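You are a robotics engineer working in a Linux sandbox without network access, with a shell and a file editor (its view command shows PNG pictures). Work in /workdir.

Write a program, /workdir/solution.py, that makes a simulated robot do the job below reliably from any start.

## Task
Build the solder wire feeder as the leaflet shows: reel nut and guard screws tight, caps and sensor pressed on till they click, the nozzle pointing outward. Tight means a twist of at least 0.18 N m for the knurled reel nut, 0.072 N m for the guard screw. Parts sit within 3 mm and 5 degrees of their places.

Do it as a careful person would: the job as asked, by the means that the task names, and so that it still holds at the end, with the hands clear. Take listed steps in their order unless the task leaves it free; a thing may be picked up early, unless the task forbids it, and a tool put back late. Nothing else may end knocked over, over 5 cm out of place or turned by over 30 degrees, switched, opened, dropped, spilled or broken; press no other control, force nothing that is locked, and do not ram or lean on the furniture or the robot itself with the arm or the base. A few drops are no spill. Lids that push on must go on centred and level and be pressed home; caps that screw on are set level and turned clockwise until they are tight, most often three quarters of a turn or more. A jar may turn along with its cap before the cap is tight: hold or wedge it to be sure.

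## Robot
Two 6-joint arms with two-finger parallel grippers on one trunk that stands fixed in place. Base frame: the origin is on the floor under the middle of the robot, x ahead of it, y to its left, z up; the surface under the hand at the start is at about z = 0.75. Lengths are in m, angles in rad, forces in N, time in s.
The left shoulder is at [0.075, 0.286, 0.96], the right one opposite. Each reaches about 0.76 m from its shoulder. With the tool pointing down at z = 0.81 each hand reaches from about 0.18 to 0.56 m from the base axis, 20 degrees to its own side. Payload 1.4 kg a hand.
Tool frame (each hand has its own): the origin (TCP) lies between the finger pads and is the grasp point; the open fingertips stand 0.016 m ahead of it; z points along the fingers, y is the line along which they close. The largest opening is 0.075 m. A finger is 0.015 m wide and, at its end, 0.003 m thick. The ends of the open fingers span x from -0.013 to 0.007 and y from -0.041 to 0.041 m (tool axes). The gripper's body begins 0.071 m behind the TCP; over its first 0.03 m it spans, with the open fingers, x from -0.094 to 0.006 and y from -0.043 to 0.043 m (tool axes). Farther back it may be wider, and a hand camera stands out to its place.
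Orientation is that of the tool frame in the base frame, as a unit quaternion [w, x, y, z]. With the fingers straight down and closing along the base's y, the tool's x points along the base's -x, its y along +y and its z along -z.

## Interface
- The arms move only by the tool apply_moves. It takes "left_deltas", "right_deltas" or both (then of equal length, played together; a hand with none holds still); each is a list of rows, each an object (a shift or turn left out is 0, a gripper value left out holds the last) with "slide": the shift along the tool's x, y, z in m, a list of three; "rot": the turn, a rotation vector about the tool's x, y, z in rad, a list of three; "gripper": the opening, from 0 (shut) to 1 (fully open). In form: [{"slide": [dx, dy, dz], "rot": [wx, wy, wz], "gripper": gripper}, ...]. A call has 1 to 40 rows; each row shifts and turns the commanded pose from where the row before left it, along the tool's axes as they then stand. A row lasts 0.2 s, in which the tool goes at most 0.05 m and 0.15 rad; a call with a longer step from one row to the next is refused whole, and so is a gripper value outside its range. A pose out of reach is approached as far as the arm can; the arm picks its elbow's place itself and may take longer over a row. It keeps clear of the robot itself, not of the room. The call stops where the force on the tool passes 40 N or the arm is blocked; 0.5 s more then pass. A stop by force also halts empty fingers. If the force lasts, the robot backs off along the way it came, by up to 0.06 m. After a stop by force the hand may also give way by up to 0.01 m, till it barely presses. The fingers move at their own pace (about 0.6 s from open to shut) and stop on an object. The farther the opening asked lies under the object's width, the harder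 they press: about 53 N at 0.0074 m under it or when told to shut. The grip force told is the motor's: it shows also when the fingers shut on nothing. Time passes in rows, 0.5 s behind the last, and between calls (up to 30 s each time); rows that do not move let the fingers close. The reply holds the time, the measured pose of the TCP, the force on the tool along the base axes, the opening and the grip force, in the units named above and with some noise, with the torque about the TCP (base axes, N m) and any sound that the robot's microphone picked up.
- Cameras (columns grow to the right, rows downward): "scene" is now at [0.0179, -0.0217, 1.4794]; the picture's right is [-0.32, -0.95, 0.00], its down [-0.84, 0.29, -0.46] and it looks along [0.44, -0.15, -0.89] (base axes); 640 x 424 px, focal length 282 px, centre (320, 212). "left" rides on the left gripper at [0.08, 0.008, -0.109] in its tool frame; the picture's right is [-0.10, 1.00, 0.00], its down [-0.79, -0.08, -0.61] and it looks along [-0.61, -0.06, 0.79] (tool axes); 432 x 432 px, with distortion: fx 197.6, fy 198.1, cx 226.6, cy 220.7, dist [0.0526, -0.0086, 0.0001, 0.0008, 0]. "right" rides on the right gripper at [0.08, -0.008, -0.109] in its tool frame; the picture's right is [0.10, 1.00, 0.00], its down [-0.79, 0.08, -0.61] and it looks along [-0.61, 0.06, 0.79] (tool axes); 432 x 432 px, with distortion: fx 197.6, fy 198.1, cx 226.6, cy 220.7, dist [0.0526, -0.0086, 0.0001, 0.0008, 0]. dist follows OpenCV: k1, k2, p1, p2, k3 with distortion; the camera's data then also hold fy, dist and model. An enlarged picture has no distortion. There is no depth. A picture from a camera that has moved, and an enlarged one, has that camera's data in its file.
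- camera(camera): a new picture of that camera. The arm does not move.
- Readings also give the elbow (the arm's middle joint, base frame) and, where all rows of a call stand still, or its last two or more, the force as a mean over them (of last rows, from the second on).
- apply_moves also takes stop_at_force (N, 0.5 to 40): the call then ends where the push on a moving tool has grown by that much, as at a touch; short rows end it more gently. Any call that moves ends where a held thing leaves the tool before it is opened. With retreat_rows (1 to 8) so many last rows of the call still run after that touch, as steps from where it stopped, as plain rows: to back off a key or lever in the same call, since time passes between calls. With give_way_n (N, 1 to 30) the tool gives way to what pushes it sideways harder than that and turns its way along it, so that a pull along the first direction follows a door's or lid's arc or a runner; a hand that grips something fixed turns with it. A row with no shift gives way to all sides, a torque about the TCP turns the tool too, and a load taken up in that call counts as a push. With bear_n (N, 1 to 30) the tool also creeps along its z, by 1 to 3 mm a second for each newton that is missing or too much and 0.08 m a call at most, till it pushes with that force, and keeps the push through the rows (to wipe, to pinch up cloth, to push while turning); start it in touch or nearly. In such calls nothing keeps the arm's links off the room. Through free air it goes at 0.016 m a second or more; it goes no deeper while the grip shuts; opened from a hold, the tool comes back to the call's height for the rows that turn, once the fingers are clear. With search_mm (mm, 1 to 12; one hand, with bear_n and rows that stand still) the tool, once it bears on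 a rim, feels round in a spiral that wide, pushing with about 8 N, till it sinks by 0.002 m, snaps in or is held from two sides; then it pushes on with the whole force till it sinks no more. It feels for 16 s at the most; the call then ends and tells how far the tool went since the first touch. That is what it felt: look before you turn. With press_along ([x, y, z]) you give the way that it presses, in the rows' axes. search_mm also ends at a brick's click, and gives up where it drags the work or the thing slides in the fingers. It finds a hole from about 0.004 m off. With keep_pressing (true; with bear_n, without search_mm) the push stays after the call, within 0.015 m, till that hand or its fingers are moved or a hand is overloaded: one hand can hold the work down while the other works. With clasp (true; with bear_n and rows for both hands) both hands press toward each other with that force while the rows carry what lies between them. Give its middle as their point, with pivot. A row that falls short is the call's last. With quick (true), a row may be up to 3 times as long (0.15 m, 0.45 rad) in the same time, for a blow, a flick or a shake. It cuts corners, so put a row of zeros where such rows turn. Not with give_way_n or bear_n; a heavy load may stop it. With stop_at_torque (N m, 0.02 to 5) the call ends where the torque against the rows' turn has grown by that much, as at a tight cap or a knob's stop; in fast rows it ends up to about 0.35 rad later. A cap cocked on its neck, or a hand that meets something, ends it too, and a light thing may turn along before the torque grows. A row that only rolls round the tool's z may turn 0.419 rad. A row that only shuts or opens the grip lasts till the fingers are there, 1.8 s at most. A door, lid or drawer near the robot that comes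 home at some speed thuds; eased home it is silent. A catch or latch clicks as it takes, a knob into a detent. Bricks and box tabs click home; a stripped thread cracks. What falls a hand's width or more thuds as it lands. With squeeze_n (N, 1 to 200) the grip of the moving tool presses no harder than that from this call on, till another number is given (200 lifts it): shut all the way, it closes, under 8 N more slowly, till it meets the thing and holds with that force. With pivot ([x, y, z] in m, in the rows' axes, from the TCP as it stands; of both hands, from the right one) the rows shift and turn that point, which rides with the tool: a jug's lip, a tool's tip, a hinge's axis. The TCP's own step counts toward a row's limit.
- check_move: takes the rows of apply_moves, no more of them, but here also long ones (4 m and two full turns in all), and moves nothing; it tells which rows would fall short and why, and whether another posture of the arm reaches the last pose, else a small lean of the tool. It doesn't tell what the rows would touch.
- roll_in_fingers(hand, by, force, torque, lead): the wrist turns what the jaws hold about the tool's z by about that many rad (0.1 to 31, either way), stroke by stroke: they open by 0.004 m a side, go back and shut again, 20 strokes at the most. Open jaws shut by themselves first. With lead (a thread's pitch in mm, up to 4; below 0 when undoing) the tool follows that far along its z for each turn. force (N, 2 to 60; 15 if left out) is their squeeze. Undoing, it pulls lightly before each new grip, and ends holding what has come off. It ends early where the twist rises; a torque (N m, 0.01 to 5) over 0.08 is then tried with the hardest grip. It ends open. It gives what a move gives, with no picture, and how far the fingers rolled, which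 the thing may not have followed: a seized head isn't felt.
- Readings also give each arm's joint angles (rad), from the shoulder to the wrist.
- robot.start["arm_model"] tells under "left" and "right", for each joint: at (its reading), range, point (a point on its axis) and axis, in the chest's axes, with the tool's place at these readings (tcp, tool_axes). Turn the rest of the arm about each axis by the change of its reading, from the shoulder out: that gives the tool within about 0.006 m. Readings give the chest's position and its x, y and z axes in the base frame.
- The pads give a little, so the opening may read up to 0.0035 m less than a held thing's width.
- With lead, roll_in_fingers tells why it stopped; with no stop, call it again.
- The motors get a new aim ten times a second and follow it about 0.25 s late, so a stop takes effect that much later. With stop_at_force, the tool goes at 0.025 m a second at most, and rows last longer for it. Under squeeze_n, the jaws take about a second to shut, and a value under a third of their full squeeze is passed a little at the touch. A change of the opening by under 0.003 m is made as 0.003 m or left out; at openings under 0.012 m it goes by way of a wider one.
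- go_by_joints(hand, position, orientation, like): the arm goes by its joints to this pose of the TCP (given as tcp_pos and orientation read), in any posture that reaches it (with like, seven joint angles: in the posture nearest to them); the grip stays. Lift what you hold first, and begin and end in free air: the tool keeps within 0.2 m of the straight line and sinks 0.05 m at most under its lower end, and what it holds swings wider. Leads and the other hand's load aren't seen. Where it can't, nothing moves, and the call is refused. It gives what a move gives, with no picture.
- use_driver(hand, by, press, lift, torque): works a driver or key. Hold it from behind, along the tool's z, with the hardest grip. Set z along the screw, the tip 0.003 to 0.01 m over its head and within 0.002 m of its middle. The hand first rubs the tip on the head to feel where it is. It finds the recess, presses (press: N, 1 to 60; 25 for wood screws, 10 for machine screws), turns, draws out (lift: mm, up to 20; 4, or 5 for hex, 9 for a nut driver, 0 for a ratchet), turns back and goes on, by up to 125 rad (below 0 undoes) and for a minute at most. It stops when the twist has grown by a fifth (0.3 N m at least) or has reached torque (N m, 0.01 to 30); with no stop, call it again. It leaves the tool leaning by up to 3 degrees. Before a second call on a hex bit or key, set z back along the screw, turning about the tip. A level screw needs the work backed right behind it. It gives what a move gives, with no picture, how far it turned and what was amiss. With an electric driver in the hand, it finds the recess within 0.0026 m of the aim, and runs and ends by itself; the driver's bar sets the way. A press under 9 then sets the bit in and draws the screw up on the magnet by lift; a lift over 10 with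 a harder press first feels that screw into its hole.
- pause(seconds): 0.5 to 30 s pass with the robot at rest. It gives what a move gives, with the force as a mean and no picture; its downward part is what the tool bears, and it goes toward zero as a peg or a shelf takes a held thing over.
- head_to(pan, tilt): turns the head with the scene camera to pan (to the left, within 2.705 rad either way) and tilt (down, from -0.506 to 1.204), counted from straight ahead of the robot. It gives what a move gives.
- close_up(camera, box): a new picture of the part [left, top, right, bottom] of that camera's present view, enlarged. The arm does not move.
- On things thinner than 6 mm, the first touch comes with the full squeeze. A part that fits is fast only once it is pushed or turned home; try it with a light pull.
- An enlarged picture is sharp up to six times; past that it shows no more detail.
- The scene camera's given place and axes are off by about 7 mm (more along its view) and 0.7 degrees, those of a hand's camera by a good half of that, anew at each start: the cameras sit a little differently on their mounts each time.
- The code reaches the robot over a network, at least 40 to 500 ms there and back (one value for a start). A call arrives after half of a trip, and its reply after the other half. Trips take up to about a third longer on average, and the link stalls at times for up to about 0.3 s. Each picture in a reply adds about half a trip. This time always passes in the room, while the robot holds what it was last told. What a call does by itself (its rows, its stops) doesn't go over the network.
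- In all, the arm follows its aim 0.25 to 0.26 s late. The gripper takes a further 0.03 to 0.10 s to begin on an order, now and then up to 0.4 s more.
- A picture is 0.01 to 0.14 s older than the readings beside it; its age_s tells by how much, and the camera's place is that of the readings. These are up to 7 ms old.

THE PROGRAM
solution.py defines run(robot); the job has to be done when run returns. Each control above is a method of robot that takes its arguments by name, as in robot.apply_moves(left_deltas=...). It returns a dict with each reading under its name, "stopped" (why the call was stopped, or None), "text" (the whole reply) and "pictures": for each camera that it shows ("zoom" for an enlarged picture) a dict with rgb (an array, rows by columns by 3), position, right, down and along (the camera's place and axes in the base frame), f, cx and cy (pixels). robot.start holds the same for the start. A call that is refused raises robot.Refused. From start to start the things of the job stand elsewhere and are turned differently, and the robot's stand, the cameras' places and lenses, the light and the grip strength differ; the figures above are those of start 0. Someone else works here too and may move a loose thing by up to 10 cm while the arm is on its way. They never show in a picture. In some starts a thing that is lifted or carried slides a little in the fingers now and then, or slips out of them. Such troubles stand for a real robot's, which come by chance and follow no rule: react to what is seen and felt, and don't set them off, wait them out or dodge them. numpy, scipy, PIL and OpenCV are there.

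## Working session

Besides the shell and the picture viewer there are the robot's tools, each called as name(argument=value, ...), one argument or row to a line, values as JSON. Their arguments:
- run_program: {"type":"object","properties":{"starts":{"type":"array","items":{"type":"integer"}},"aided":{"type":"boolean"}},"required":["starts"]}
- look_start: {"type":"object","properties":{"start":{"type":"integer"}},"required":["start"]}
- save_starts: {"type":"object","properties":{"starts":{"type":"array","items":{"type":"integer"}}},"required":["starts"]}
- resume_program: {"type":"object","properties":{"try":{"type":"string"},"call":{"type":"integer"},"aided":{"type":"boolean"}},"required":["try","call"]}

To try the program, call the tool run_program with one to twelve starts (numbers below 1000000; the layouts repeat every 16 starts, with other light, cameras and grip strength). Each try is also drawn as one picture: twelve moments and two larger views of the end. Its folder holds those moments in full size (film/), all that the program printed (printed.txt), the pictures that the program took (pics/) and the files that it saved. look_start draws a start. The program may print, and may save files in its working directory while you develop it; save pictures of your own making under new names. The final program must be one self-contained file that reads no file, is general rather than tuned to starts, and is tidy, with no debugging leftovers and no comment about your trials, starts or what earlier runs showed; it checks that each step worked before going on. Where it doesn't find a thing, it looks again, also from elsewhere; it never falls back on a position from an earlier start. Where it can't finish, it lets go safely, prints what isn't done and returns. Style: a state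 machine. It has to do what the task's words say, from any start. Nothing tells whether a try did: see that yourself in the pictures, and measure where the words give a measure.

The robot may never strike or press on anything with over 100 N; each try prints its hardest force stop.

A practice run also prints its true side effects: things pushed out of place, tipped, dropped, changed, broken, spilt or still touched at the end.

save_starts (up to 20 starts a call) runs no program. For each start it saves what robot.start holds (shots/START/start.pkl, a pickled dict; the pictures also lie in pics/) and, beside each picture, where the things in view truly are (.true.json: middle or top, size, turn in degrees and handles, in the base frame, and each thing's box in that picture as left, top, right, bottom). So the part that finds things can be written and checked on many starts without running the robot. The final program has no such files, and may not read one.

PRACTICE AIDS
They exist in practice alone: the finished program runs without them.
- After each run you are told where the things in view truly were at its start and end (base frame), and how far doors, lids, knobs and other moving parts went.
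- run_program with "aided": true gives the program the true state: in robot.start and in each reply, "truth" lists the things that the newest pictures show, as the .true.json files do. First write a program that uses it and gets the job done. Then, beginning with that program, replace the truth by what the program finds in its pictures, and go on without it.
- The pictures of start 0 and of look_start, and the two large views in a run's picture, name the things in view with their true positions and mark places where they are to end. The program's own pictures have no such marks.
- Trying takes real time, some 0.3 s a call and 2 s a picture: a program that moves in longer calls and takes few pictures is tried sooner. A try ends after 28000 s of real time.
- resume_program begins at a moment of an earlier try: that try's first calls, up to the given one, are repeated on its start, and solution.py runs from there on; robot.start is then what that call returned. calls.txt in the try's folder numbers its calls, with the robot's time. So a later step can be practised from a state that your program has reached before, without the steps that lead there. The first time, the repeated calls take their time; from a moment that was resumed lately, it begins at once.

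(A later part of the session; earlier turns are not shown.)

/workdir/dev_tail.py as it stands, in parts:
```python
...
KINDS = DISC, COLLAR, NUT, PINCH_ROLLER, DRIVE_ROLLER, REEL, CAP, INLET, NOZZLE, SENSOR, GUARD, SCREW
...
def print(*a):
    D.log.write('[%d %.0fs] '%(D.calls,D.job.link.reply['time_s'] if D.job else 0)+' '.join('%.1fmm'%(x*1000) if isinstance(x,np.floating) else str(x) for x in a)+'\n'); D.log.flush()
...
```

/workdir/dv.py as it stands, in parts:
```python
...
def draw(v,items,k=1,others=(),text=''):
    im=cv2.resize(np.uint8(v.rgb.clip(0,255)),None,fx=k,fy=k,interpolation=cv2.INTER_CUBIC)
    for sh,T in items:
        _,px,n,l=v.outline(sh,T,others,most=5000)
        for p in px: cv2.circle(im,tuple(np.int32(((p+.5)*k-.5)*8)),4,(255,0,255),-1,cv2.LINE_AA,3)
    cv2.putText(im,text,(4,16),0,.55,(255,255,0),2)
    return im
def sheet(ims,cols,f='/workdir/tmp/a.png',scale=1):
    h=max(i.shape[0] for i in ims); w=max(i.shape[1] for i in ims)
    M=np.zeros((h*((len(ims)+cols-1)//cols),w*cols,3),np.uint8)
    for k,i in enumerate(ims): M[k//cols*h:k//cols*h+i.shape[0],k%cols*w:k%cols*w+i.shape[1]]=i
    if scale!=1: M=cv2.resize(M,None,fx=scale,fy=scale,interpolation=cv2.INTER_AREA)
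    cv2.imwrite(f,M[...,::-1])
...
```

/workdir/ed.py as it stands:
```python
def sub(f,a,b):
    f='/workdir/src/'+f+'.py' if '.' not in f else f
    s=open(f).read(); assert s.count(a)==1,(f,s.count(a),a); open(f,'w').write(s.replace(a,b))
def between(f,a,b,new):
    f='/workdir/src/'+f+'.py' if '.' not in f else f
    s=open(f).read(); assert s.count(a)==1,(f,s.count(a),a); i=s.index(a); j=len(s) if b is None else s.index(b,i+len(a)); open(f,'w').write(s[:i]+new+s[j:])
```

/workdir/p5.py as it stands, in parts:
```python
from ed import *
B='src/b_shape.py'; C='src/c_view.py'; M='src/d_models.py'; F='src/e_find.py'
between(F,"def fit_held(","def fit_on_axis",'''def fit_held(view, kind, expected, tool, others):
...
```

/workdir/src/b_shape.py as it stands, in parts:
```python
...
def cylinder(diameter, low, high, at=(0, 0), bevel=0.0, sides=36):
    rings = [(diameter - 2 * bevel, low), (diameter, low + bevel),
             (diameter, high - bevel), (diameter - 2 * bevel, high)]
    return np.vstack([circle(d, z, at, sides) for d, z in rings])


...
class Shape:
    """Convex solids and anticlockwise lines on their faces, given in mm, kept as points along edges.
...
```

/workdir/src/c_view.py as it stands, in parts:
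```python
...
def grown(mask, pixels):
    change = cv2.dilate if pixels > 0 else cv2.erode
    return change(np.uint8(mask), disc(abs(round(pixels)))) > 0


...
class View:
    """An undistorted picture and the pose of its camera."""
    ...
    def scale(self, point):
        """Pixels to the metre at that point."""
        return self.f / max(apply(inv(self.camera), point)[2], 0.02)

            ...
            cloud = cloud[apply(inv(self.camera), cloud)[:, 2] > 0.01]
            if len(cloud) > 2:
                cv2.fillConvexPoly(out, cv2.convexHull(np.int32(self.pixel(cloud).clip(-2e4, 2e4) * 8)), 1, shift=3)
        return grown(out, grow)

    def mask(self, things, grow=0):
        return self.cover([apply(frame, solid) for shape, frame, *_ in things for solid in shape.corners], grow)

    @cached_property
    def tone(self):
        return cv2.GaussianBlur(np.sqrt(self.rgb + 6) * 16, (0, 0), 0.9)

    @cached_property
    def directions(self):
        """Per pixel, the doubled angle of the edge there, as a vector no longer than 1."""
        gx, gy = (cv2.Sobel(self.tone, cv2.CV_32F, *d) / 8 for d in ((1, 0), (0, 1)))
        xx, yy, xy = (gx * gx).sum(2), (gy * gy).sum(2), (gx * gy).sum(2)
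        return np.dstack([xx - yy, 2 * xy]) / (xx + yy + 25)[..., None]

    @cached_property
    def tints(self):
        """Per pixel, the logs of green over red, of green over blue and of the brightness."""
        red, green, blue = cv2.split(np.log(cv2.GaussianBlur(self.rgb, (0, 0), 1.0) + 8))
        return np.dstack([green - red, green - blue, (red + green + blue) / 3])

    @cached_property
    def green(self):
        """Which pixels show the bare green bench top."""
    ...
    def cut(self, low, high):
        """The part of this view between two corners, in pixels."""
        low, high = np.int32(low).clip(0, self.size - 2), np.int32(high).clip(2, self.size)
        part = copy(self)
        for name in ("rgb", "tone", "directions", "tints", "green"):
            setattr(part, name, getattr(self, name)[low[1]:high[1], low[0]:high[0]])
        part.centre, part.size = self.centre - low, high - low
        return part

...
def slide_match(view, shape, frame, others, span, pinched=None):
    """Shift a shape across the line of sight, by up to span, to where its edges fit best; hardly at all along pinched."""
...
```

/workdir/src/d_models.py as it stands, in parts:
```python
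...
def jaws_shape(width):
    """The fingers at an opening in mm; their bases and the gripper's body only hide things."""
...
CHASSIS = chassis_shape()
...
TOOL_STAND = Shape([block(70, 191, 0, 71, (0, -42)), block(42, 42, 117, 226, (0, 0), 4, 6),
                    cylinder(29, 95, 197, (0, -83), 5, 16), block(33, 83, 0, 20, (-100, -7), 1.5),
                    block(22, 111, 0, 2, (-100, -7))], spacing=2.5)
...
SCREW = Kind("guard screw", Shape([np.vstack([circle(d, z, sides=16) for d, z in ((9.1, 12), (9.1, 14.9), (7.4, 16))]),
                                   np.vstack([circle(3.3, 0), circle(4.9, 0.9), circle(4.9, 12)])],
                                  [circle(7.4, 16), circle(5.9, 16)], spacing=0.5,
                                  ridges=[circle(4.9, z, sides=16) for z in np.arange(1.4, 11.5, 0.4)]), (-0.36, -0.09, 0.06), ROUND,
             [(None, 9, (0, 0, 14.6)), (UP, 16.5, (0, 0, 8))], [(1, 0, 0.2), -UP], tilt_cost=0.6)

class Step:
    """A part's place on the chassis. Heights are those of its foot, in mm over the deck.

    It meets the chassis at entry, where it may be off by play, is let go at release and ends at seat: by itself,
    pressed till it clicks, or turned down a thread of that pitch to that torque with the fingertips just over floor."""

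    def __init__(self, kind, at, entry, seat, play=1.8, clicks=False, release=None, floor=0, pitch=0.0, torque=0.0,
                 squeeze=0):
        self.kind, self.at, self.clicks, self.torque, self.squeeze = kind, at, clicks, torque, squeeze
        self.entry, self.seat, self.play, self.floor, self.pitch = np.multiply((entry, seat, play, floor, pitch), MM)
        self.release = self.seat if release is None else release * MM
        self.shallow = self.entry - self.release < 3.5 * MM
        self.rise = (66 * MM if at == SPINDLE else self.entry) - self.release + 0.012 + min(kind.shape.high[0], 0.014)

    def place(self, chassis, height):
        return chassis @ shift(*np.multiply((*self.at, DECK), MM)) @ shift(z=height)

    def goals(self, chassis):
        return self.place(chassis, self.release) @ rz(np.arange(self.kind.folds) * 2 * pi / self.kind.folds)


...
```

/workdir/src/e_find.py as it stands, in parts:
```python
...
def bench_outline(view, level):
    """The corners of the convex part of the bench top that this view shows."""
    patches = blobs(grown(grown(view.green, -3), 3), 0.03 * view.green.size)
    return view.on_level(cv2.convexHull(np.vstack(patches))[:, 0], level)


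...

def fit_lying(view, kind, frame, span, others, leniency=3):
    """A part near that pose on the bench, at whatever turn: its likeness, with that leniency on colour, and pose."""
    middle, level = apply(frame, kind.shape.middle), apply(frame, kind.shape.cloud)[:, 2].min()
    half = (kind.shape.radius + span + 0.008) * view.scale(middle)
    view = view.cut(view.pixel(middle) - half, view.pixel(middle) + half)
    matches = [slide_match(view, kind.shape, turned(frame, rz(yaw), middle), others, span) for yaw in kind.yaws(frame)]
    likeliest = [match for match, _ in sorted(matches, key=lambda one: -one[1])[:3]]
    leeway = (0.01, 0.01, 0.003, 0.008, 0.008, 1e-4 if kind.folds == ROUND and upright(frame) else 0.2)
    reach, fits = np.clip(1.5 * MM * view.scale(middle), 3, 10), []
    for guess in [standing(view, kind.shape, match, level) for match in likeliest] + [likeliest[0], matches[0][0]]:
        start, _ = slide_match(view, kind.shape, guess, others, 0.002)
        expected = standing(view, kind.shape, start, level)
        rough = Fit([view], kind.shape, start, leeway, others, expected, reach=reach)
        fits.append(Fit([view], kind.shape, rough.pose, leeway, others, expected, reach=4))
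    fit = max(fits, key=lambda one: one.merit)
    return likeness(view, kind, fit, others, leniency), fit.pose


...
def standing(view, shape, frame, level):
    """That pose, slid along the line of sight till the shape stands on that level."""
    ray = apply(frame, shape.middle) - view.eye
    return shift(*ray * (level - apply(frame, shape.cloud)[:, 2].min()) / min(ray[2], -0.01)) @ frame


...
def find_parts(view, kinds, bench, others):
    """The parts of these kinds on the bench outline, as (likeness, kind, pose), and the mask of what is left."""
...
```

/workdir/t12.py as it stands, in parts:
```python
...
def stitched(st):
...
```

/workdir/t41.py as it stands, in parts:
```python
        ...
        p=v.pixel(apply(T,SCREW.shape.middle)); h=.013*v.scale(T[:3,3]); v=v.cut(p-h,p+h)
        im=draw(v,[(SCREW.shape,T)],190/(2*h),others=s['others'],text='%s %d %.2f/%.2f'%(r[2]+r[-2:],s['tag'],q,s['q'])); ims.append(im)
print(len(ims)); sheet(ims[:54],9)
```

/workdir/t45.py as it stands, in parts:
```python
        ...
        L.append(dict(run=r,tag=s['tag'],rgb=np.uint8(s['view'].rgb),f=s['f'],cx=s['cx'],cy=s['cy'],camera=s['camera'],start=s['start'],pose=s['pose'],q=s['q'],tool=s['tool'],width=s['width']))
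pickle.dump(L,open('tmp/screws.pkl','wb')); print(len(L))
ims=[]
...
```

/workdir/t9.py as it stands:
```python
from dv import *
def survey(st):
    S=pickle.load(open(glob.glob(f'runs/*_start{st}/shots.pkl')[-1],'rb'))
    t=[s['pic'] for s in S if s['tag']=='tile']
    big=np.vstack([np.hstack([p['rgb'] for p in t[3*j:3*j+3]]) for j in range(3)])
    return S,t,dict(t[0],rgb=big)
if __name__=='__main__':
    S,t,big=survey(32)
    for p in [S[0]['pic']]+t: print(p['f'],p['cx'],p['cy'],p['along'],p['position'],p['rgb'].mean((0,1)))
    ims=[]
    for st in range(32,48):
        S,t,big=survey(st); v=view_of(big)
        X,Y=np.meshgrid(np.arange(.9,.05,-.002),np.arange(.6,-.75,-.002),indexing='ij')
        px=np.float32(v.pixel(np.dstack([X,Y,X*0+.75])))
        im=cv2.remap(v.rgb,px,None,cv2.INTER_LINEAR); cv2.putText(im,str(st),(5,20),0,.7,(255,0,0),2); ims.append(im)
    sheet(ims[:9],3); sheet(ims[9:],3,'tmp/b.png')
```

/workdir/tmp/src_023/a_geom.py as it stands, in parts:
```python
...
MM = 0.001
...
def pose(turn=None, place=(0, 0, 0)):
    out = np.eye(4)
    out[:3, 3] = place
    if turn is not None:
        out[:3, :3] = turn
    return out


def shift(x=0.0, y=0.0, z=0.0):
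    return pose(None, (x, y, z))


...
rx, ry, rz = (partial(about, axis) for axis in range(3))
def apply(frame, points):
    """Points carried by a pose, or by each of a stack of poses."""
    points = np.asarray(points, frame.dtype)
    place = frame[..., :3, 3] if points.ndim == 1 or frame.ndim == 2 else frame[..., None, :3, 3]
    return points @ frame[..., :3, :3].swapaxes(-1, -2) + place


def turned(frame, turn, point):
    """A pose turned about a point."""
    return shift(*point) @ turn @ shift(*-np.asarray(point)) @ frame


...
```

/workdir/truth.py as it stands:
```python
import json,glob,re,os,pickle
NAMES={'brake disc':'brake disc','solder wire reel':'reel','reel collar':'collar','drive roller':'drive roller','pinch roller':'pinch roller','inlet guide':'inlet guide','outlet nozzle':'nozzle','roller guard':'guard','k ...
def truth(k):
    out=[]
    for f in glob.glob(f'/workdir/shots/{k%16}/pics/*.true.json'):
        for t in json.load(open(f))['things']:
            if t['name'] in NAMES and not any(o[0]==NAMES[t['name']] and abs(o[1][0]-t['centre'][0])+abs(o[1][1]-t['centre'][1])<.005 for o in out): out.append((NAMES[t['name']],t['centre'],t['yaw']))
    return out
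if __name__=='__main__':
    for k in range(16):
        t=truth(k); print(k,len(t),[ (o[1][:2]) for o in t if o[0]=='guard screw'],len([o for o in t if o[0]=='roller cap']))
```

View /workdir/tmp/a.png

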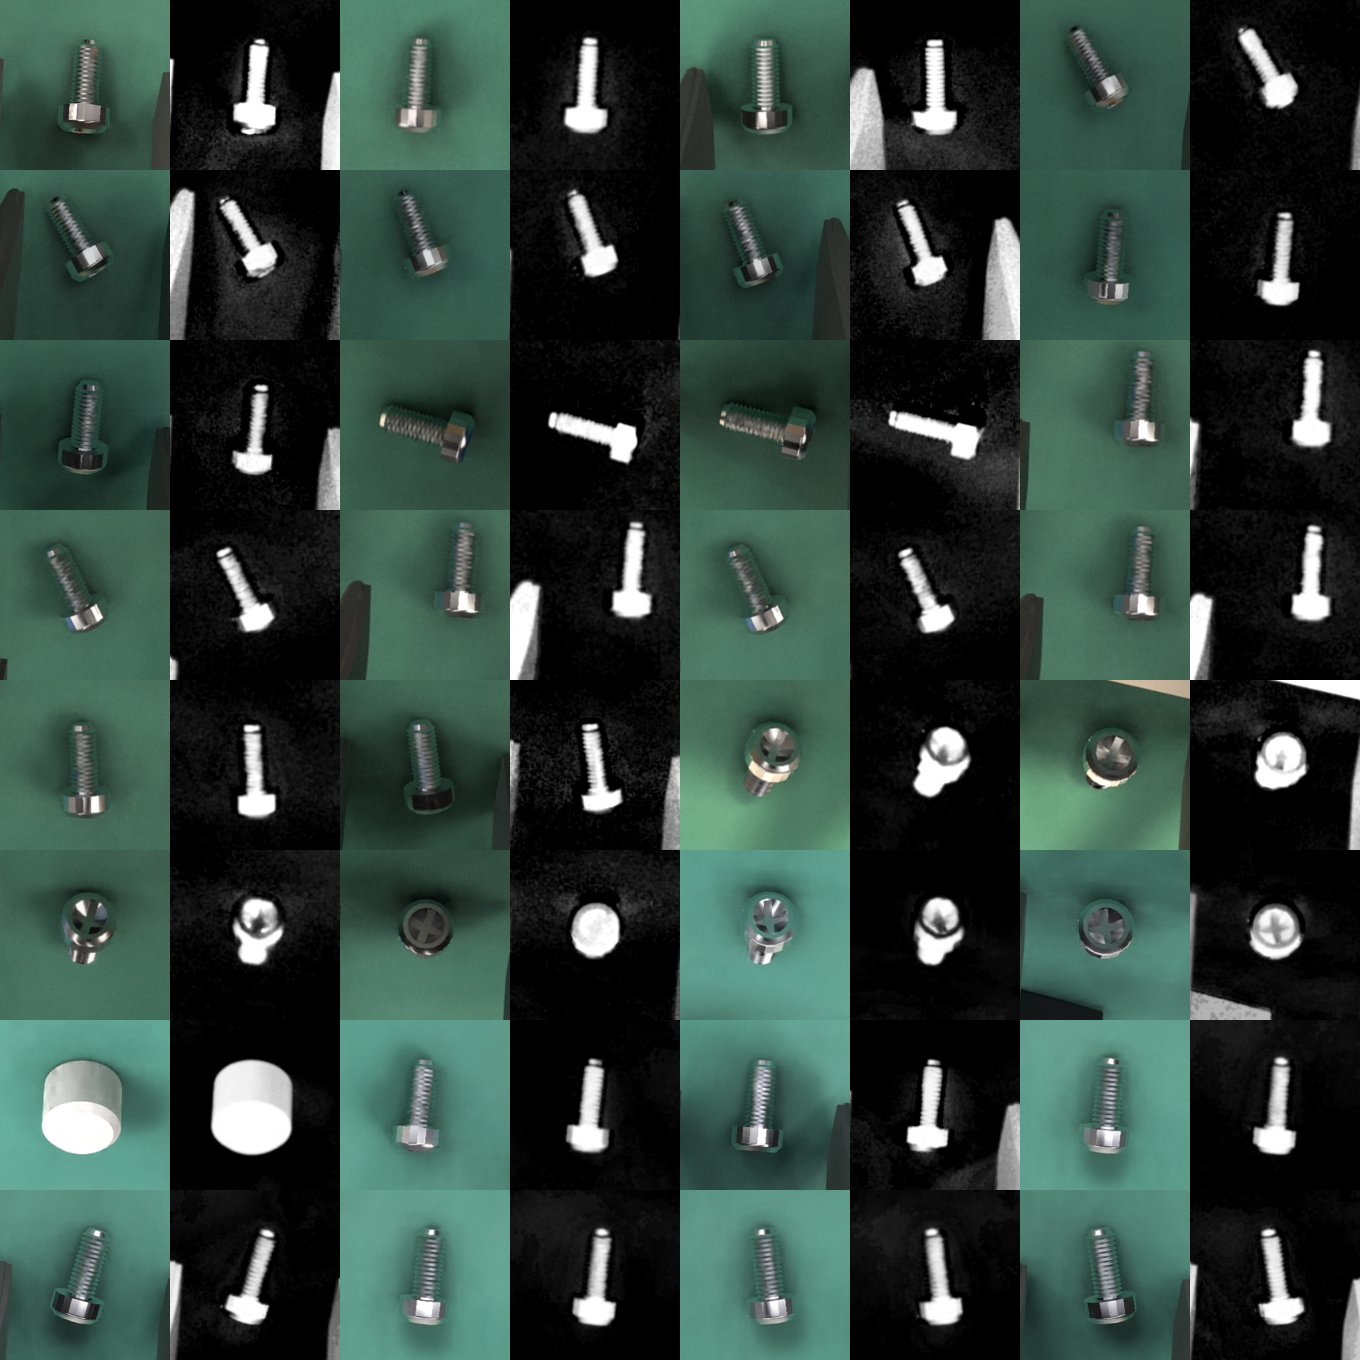

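```bash
cd /workdir && cat > e4.py <<'E'
from ed import *
sub('c_view','''    @cached_property
    def green(self):
        """Which pixels show the bare green bench top."""
        over_red, over_blue = self.tints[..., 0], self.tints[..., 1]
        likely = (over_blue > -0.08) & (over_blue < 0.5)
        sample = over_red[likely & (over_red > 0.25)]
        return likely & (over_red > 0.6 * (np.median(sample) if sample.size else 0.45))
''','''    @cached_property
    def greenness(self):
        """Per pixel, about 1 on the bare green bench top and about 0 on anything else."""
        over_red, over_blue = self.tints[..., 0], self.tints[..., 1]
        likely = (over_blue > -0.08) & (over_blue < 0.5)
        sample = over_red[likely & (over_red > 0.25)]
        return likely * (over_red / (np.median(sample) if sample.size else 0.45)).clip(0, 1)

    @cached_property
    def green(self):
        return self.greenness > 0.6
''')
sub('c_view','("rgb", "tone", "directions", "tints", "green")','("rgb", "tone", "directions", "tints", "greenness", "green")')
sub('d_models','''

class Step:''','''SCREW_CORE = Shape([cylinder(7.3, 12, 15.6, sides=16), cylinder(3.3, 0.2, 12, sides=16)], spacing=5)


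class Step:''')
sub('e_find','''def fit_lying(view''','''def fit_screw(view, frame, span, others):
    """A screw's sides mirror the bench, so its grey core is matched instead of its edges: its likeness and pose."""
    middle = apply(frame, SCREW.shape.middle)
    mm, pixel = view.scale(middle) * MM, view.pixel(middle)
    grey = np.float32(cv2.GaussianBlur((1 - view.greenness) * ~view.mask(others, mm), (0, 0), 0.3 * mm))
    low = np.int32(pixel - 14 * mm)
    near = View(dict(rgb=np.zeros((int(28 * mm),) * 2), f=view.f, cx=0.5, cy=0.5), view.camera)
    near.centre = view.centre - low
    column, row = np.meshgrid(*map(np.arange, view.size))
    allowed = np.hypot(column - pixel[0], row - pixel[1]) < span / MM * mm + 1
    anchor = np.int32(pixel) - low

    def match(yaw):
        start = turned(frame, rz(yaw), middle)
        core, whole = near.mask([(SCREW_CORE, start)]), near.mask([(SCREW.shape, start)])
        stencil = np.float32(core) + 0.3 * (whole & ~core) - 0.8 * (grown(whole, 3 * mm) & ~whole)
        score = cv2.filter2D(grey, -1, stencil / core.sum(), anchor=anchor.tolist(), borderType=cv2.BORDER_CONSTANT)
        _, best, _, place = cv2.minMaxLoc(np.float32(score * allowed))
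        return best, yaw, shift(*view.camera[:3, :2] @ (place - np.int32(pixel)) / mm * MM) @ start

    best = max(map(match, radians(np.arange(0, 360, 15)) if abs(frame[2, 2]) < 0.9 else [0]), key=lambda one: one[0])
    for step in radians((7, 3.5, 1.7)):
        best = max(best, match(best[1] - step), match(best[1] + step), key=lambda one: one[0])
    return best[0], best[2]


def fit_lying(view''')
sub('e_find','''    matches = [slide_match(view, kind.shape, turned(frame, rz(yaw), middle)''','''    if kind is SCREW:
        score, place = fit_screw(view, frame, span, others)
        return score, standing(view, kind.shape, place, level)
    matches = [slide_match(view, kind.shape, turned(frame, rz(yaw), middle)''')
E
python e4.py; cat > t46.py <<'E'
from dv import *
import time
L=pickle.load(open('tmp/screws.pkl','rb')); ims=[]; t0=time.time()
for s in L[int(sys.argv[1]):int(sys.argv[2])]:
    v=View(s,s['camera']); lv=apply(s['start'],SCREW.shape.cloud)[:,2].min(); m=apply(s['start'],SCREW.shape.middle)
    O=[(jaws_shape(round(s['width']*1000)),s['tool'],MM)]
    R=[fit_lying(v,SCREW,shift(*m[:2],lv)@r,.014,O) for r in SCREW.rests]; q,T=R[0]
    p=v.pixel(apply(T,SCREW.shape.middle)); h=.013*v.scale(T[:3,3]); v=v.cut(p-h,p+h)
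    ims.append(draw(v,[(SCREW_CORE if 0 else Shape([SCREW.shape.corners[0]/MM,SCREW.shape.corners[1]/MM],spacing=.8),T)],165/(2*h),text='%s %d %.2f/%.2f'%(s['run'][-2:],s['tag'],q,R[1][0])))
print((time.time()-t0)/len(ims)); sheet(ims,10)
E
export OMP_NUM_THREADS=1; python t46.py 42 102; cat t13.py
```

```text
0.5771938800811768
from t12 import *
import sys
keep=pickle.load(open('tmp/keep.pkl','rb')); ims=[]
for st in map(int,sys.argv[1:]) if sys.argv[1:] else range(32,48):
    f,v=stitched(st); E,CT,ST=keep[st]; v.camera=E@v.camera; t0=time.time(); tr=truth(st)
    found,left=find_parts(v,KINDS,bench_outline(v,.75),[(CHASSIS,CT,.001),(TOOL_STAND,ST,.001)])
    txt=[]
    for sc,k,T in found:
        c=apply(T,k.shape.middle); d=min([norm(c[:2]-o[1][:2]) for o in tr if o[0]==k.name]+[9])
        if sc<.7 or d>.004: txt.append('%s %.2f %s'%(k.name,sc,'%.0fmm'%(d*1000) if d<.05 else str(c[:2])))
    cnt={k.name:sum(f[1] is k for f in found) for k in KINDS}
    print(st,len(found),'%.1fs'%(time.time()-t0),'; '.join(txt),'COUNT',{n:c for n,c in cnt.items() if c!=(2 if n in('roller cap','guard screw') else 1)},'left',[int(cv2.contourArea(b)*.64) for b in blobs(left,10)])
```

View /workdir/tmp/a.png

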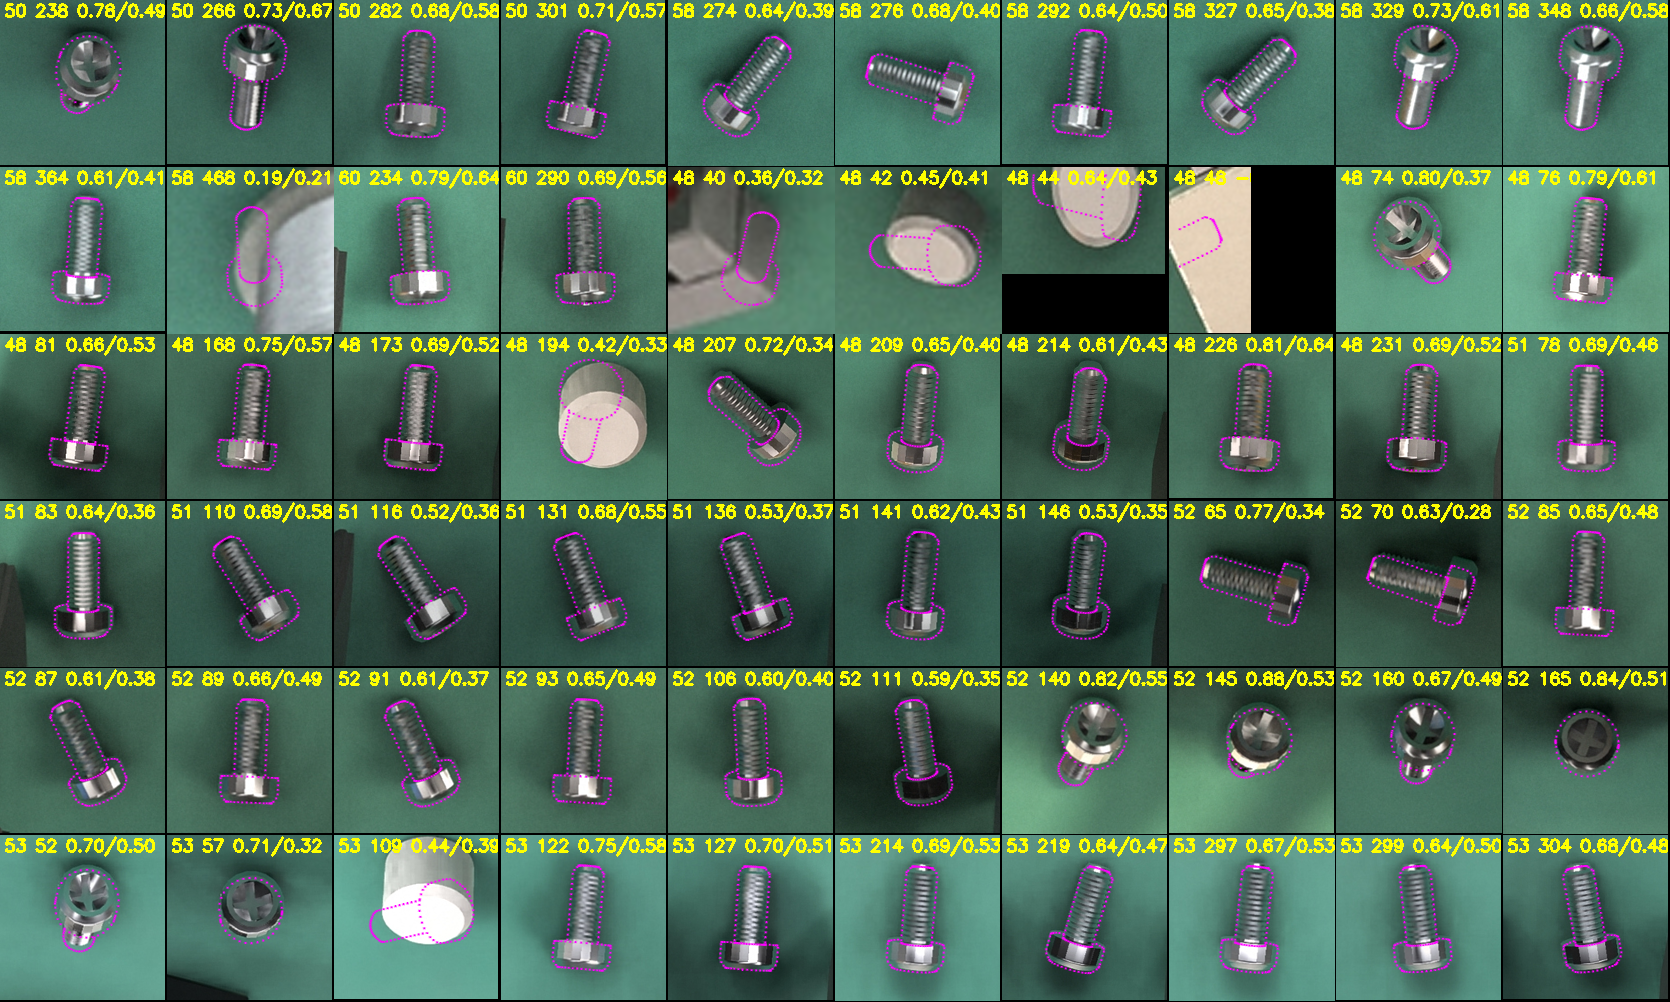

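```bash
cd /workdir && python - <<'E'
from ed import *
sub('e_find',"- 0.8 * (grown(whole, 3 * mm) & ~whole)","- 1.2 * (grown(whole, 3 * mm) & ~grown(whole, 0.6 * mm))")
E
cat > t47.py <<'E'
from t12 import *
import sys
keep=pickle.load(open('tmp/keep.pkl','rb')); ims=[]
for st in range(32,48):
    f,v=stitched(st); E,CT,ST=keep[st]; v.camera=E@v.camera; t0=time.time(); tr=truth(st)
    found,left=find_parts(v,KINDS,bench_outline(v,.75),[(CHASSIS,CT,.001),(TOOL_STAND,ST,.001)])
    txt=[]
    for sc,k,T in found:
        c=apply(T,k.shape.middle); o=min([o for o in tr if o[0]==k.name],key=lambda o:norm(c[:2]-o[1][:2]),default=None); d=norm(c[:2]-o[1][:2]) if o else 9
        if k is SCREW or d>.004:
            txt.append('%s %.2f %s up%.1f'%(k.name,sc,'%.0fmm'%(d*1000) if d<.05 else str(c[:2]),T[2,2]))
            p=v.pixel(c); h=20; ims.append(draw(v.cut(p-h,p+h),[(Shape([SCREW.shape.corners[0]/MM,SCREW.shape.corners[1]/MM],spacing=1.8) if k is SCREW else k.shape,T)],4,text='%d %.2f'%(st,sc)))
    cnt={k.name:sum(f[1] is k for f in found) for k in KINDS}
    print(st,len(found),'; '.join(txt),'COUNT',{n:c for n,c in cnt.items() if c!=(2 if n in('roller cap','guard screw') else 1)})
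sheet(ims,9)
E
export OMP_NUM_THREADS=1; python t47.py
```

```text
Still running in the background as job /tmp/bash_jobs.1000/af9a1573a500 (pid 6970).
```

View /workdir/tmp/a.png

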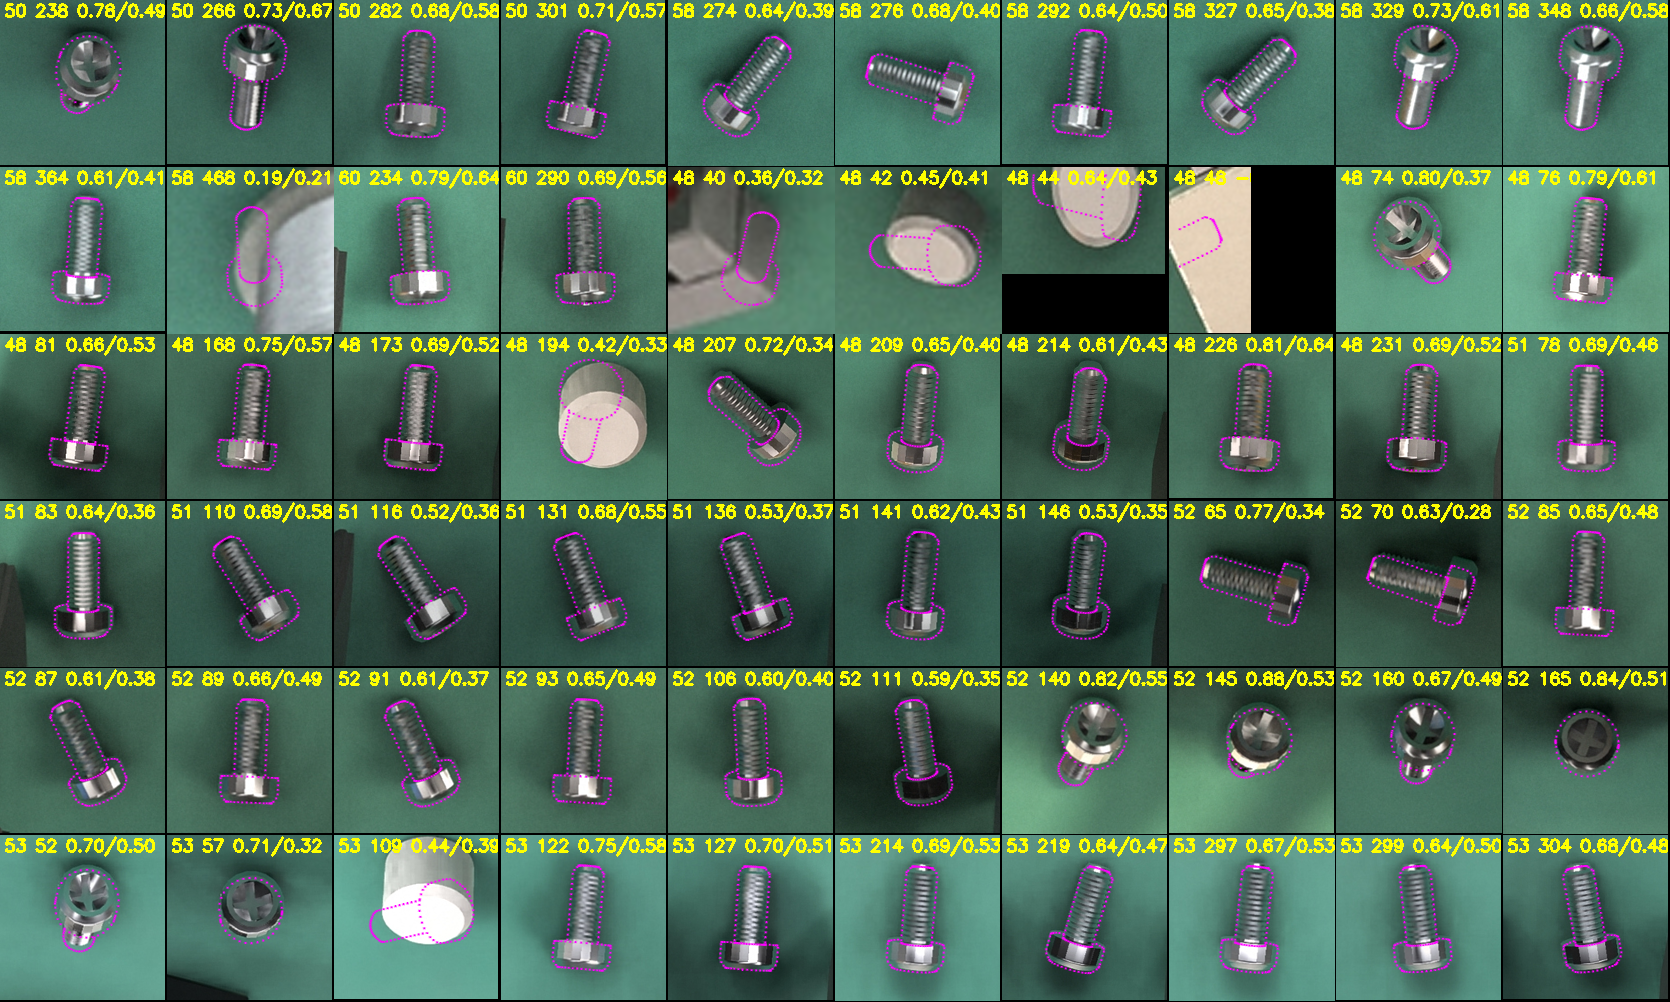

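```bash
cd /workdir; cat /tmp/bash_jobs.1000/af9a1573a500/rc 2>/dev/null; tail -40 /tmp/bash_jobs.1000/af9a1573a500/stdout; tail -5 /tmp/bash_jobs.1000/af9a1573a500/stderr; ps aux | grep python | head; wc -l src/*.py
```

```text
agent     7001  0.0  0.0   4320  2652 ?        S    14:56   0:00 grep python
    94 src/a_geom.py
   115 src/b_shape.py
    99 src/base0.py
   220 src/c_view.py
   195 src/d_models.py
   215 src/e_find.py
   302 src/f_arm.py
   157 src/g_room.py
   242 src/h_plan.py
   214 src/i_cell.py
   476 src/j_job.py
  2329 total
```

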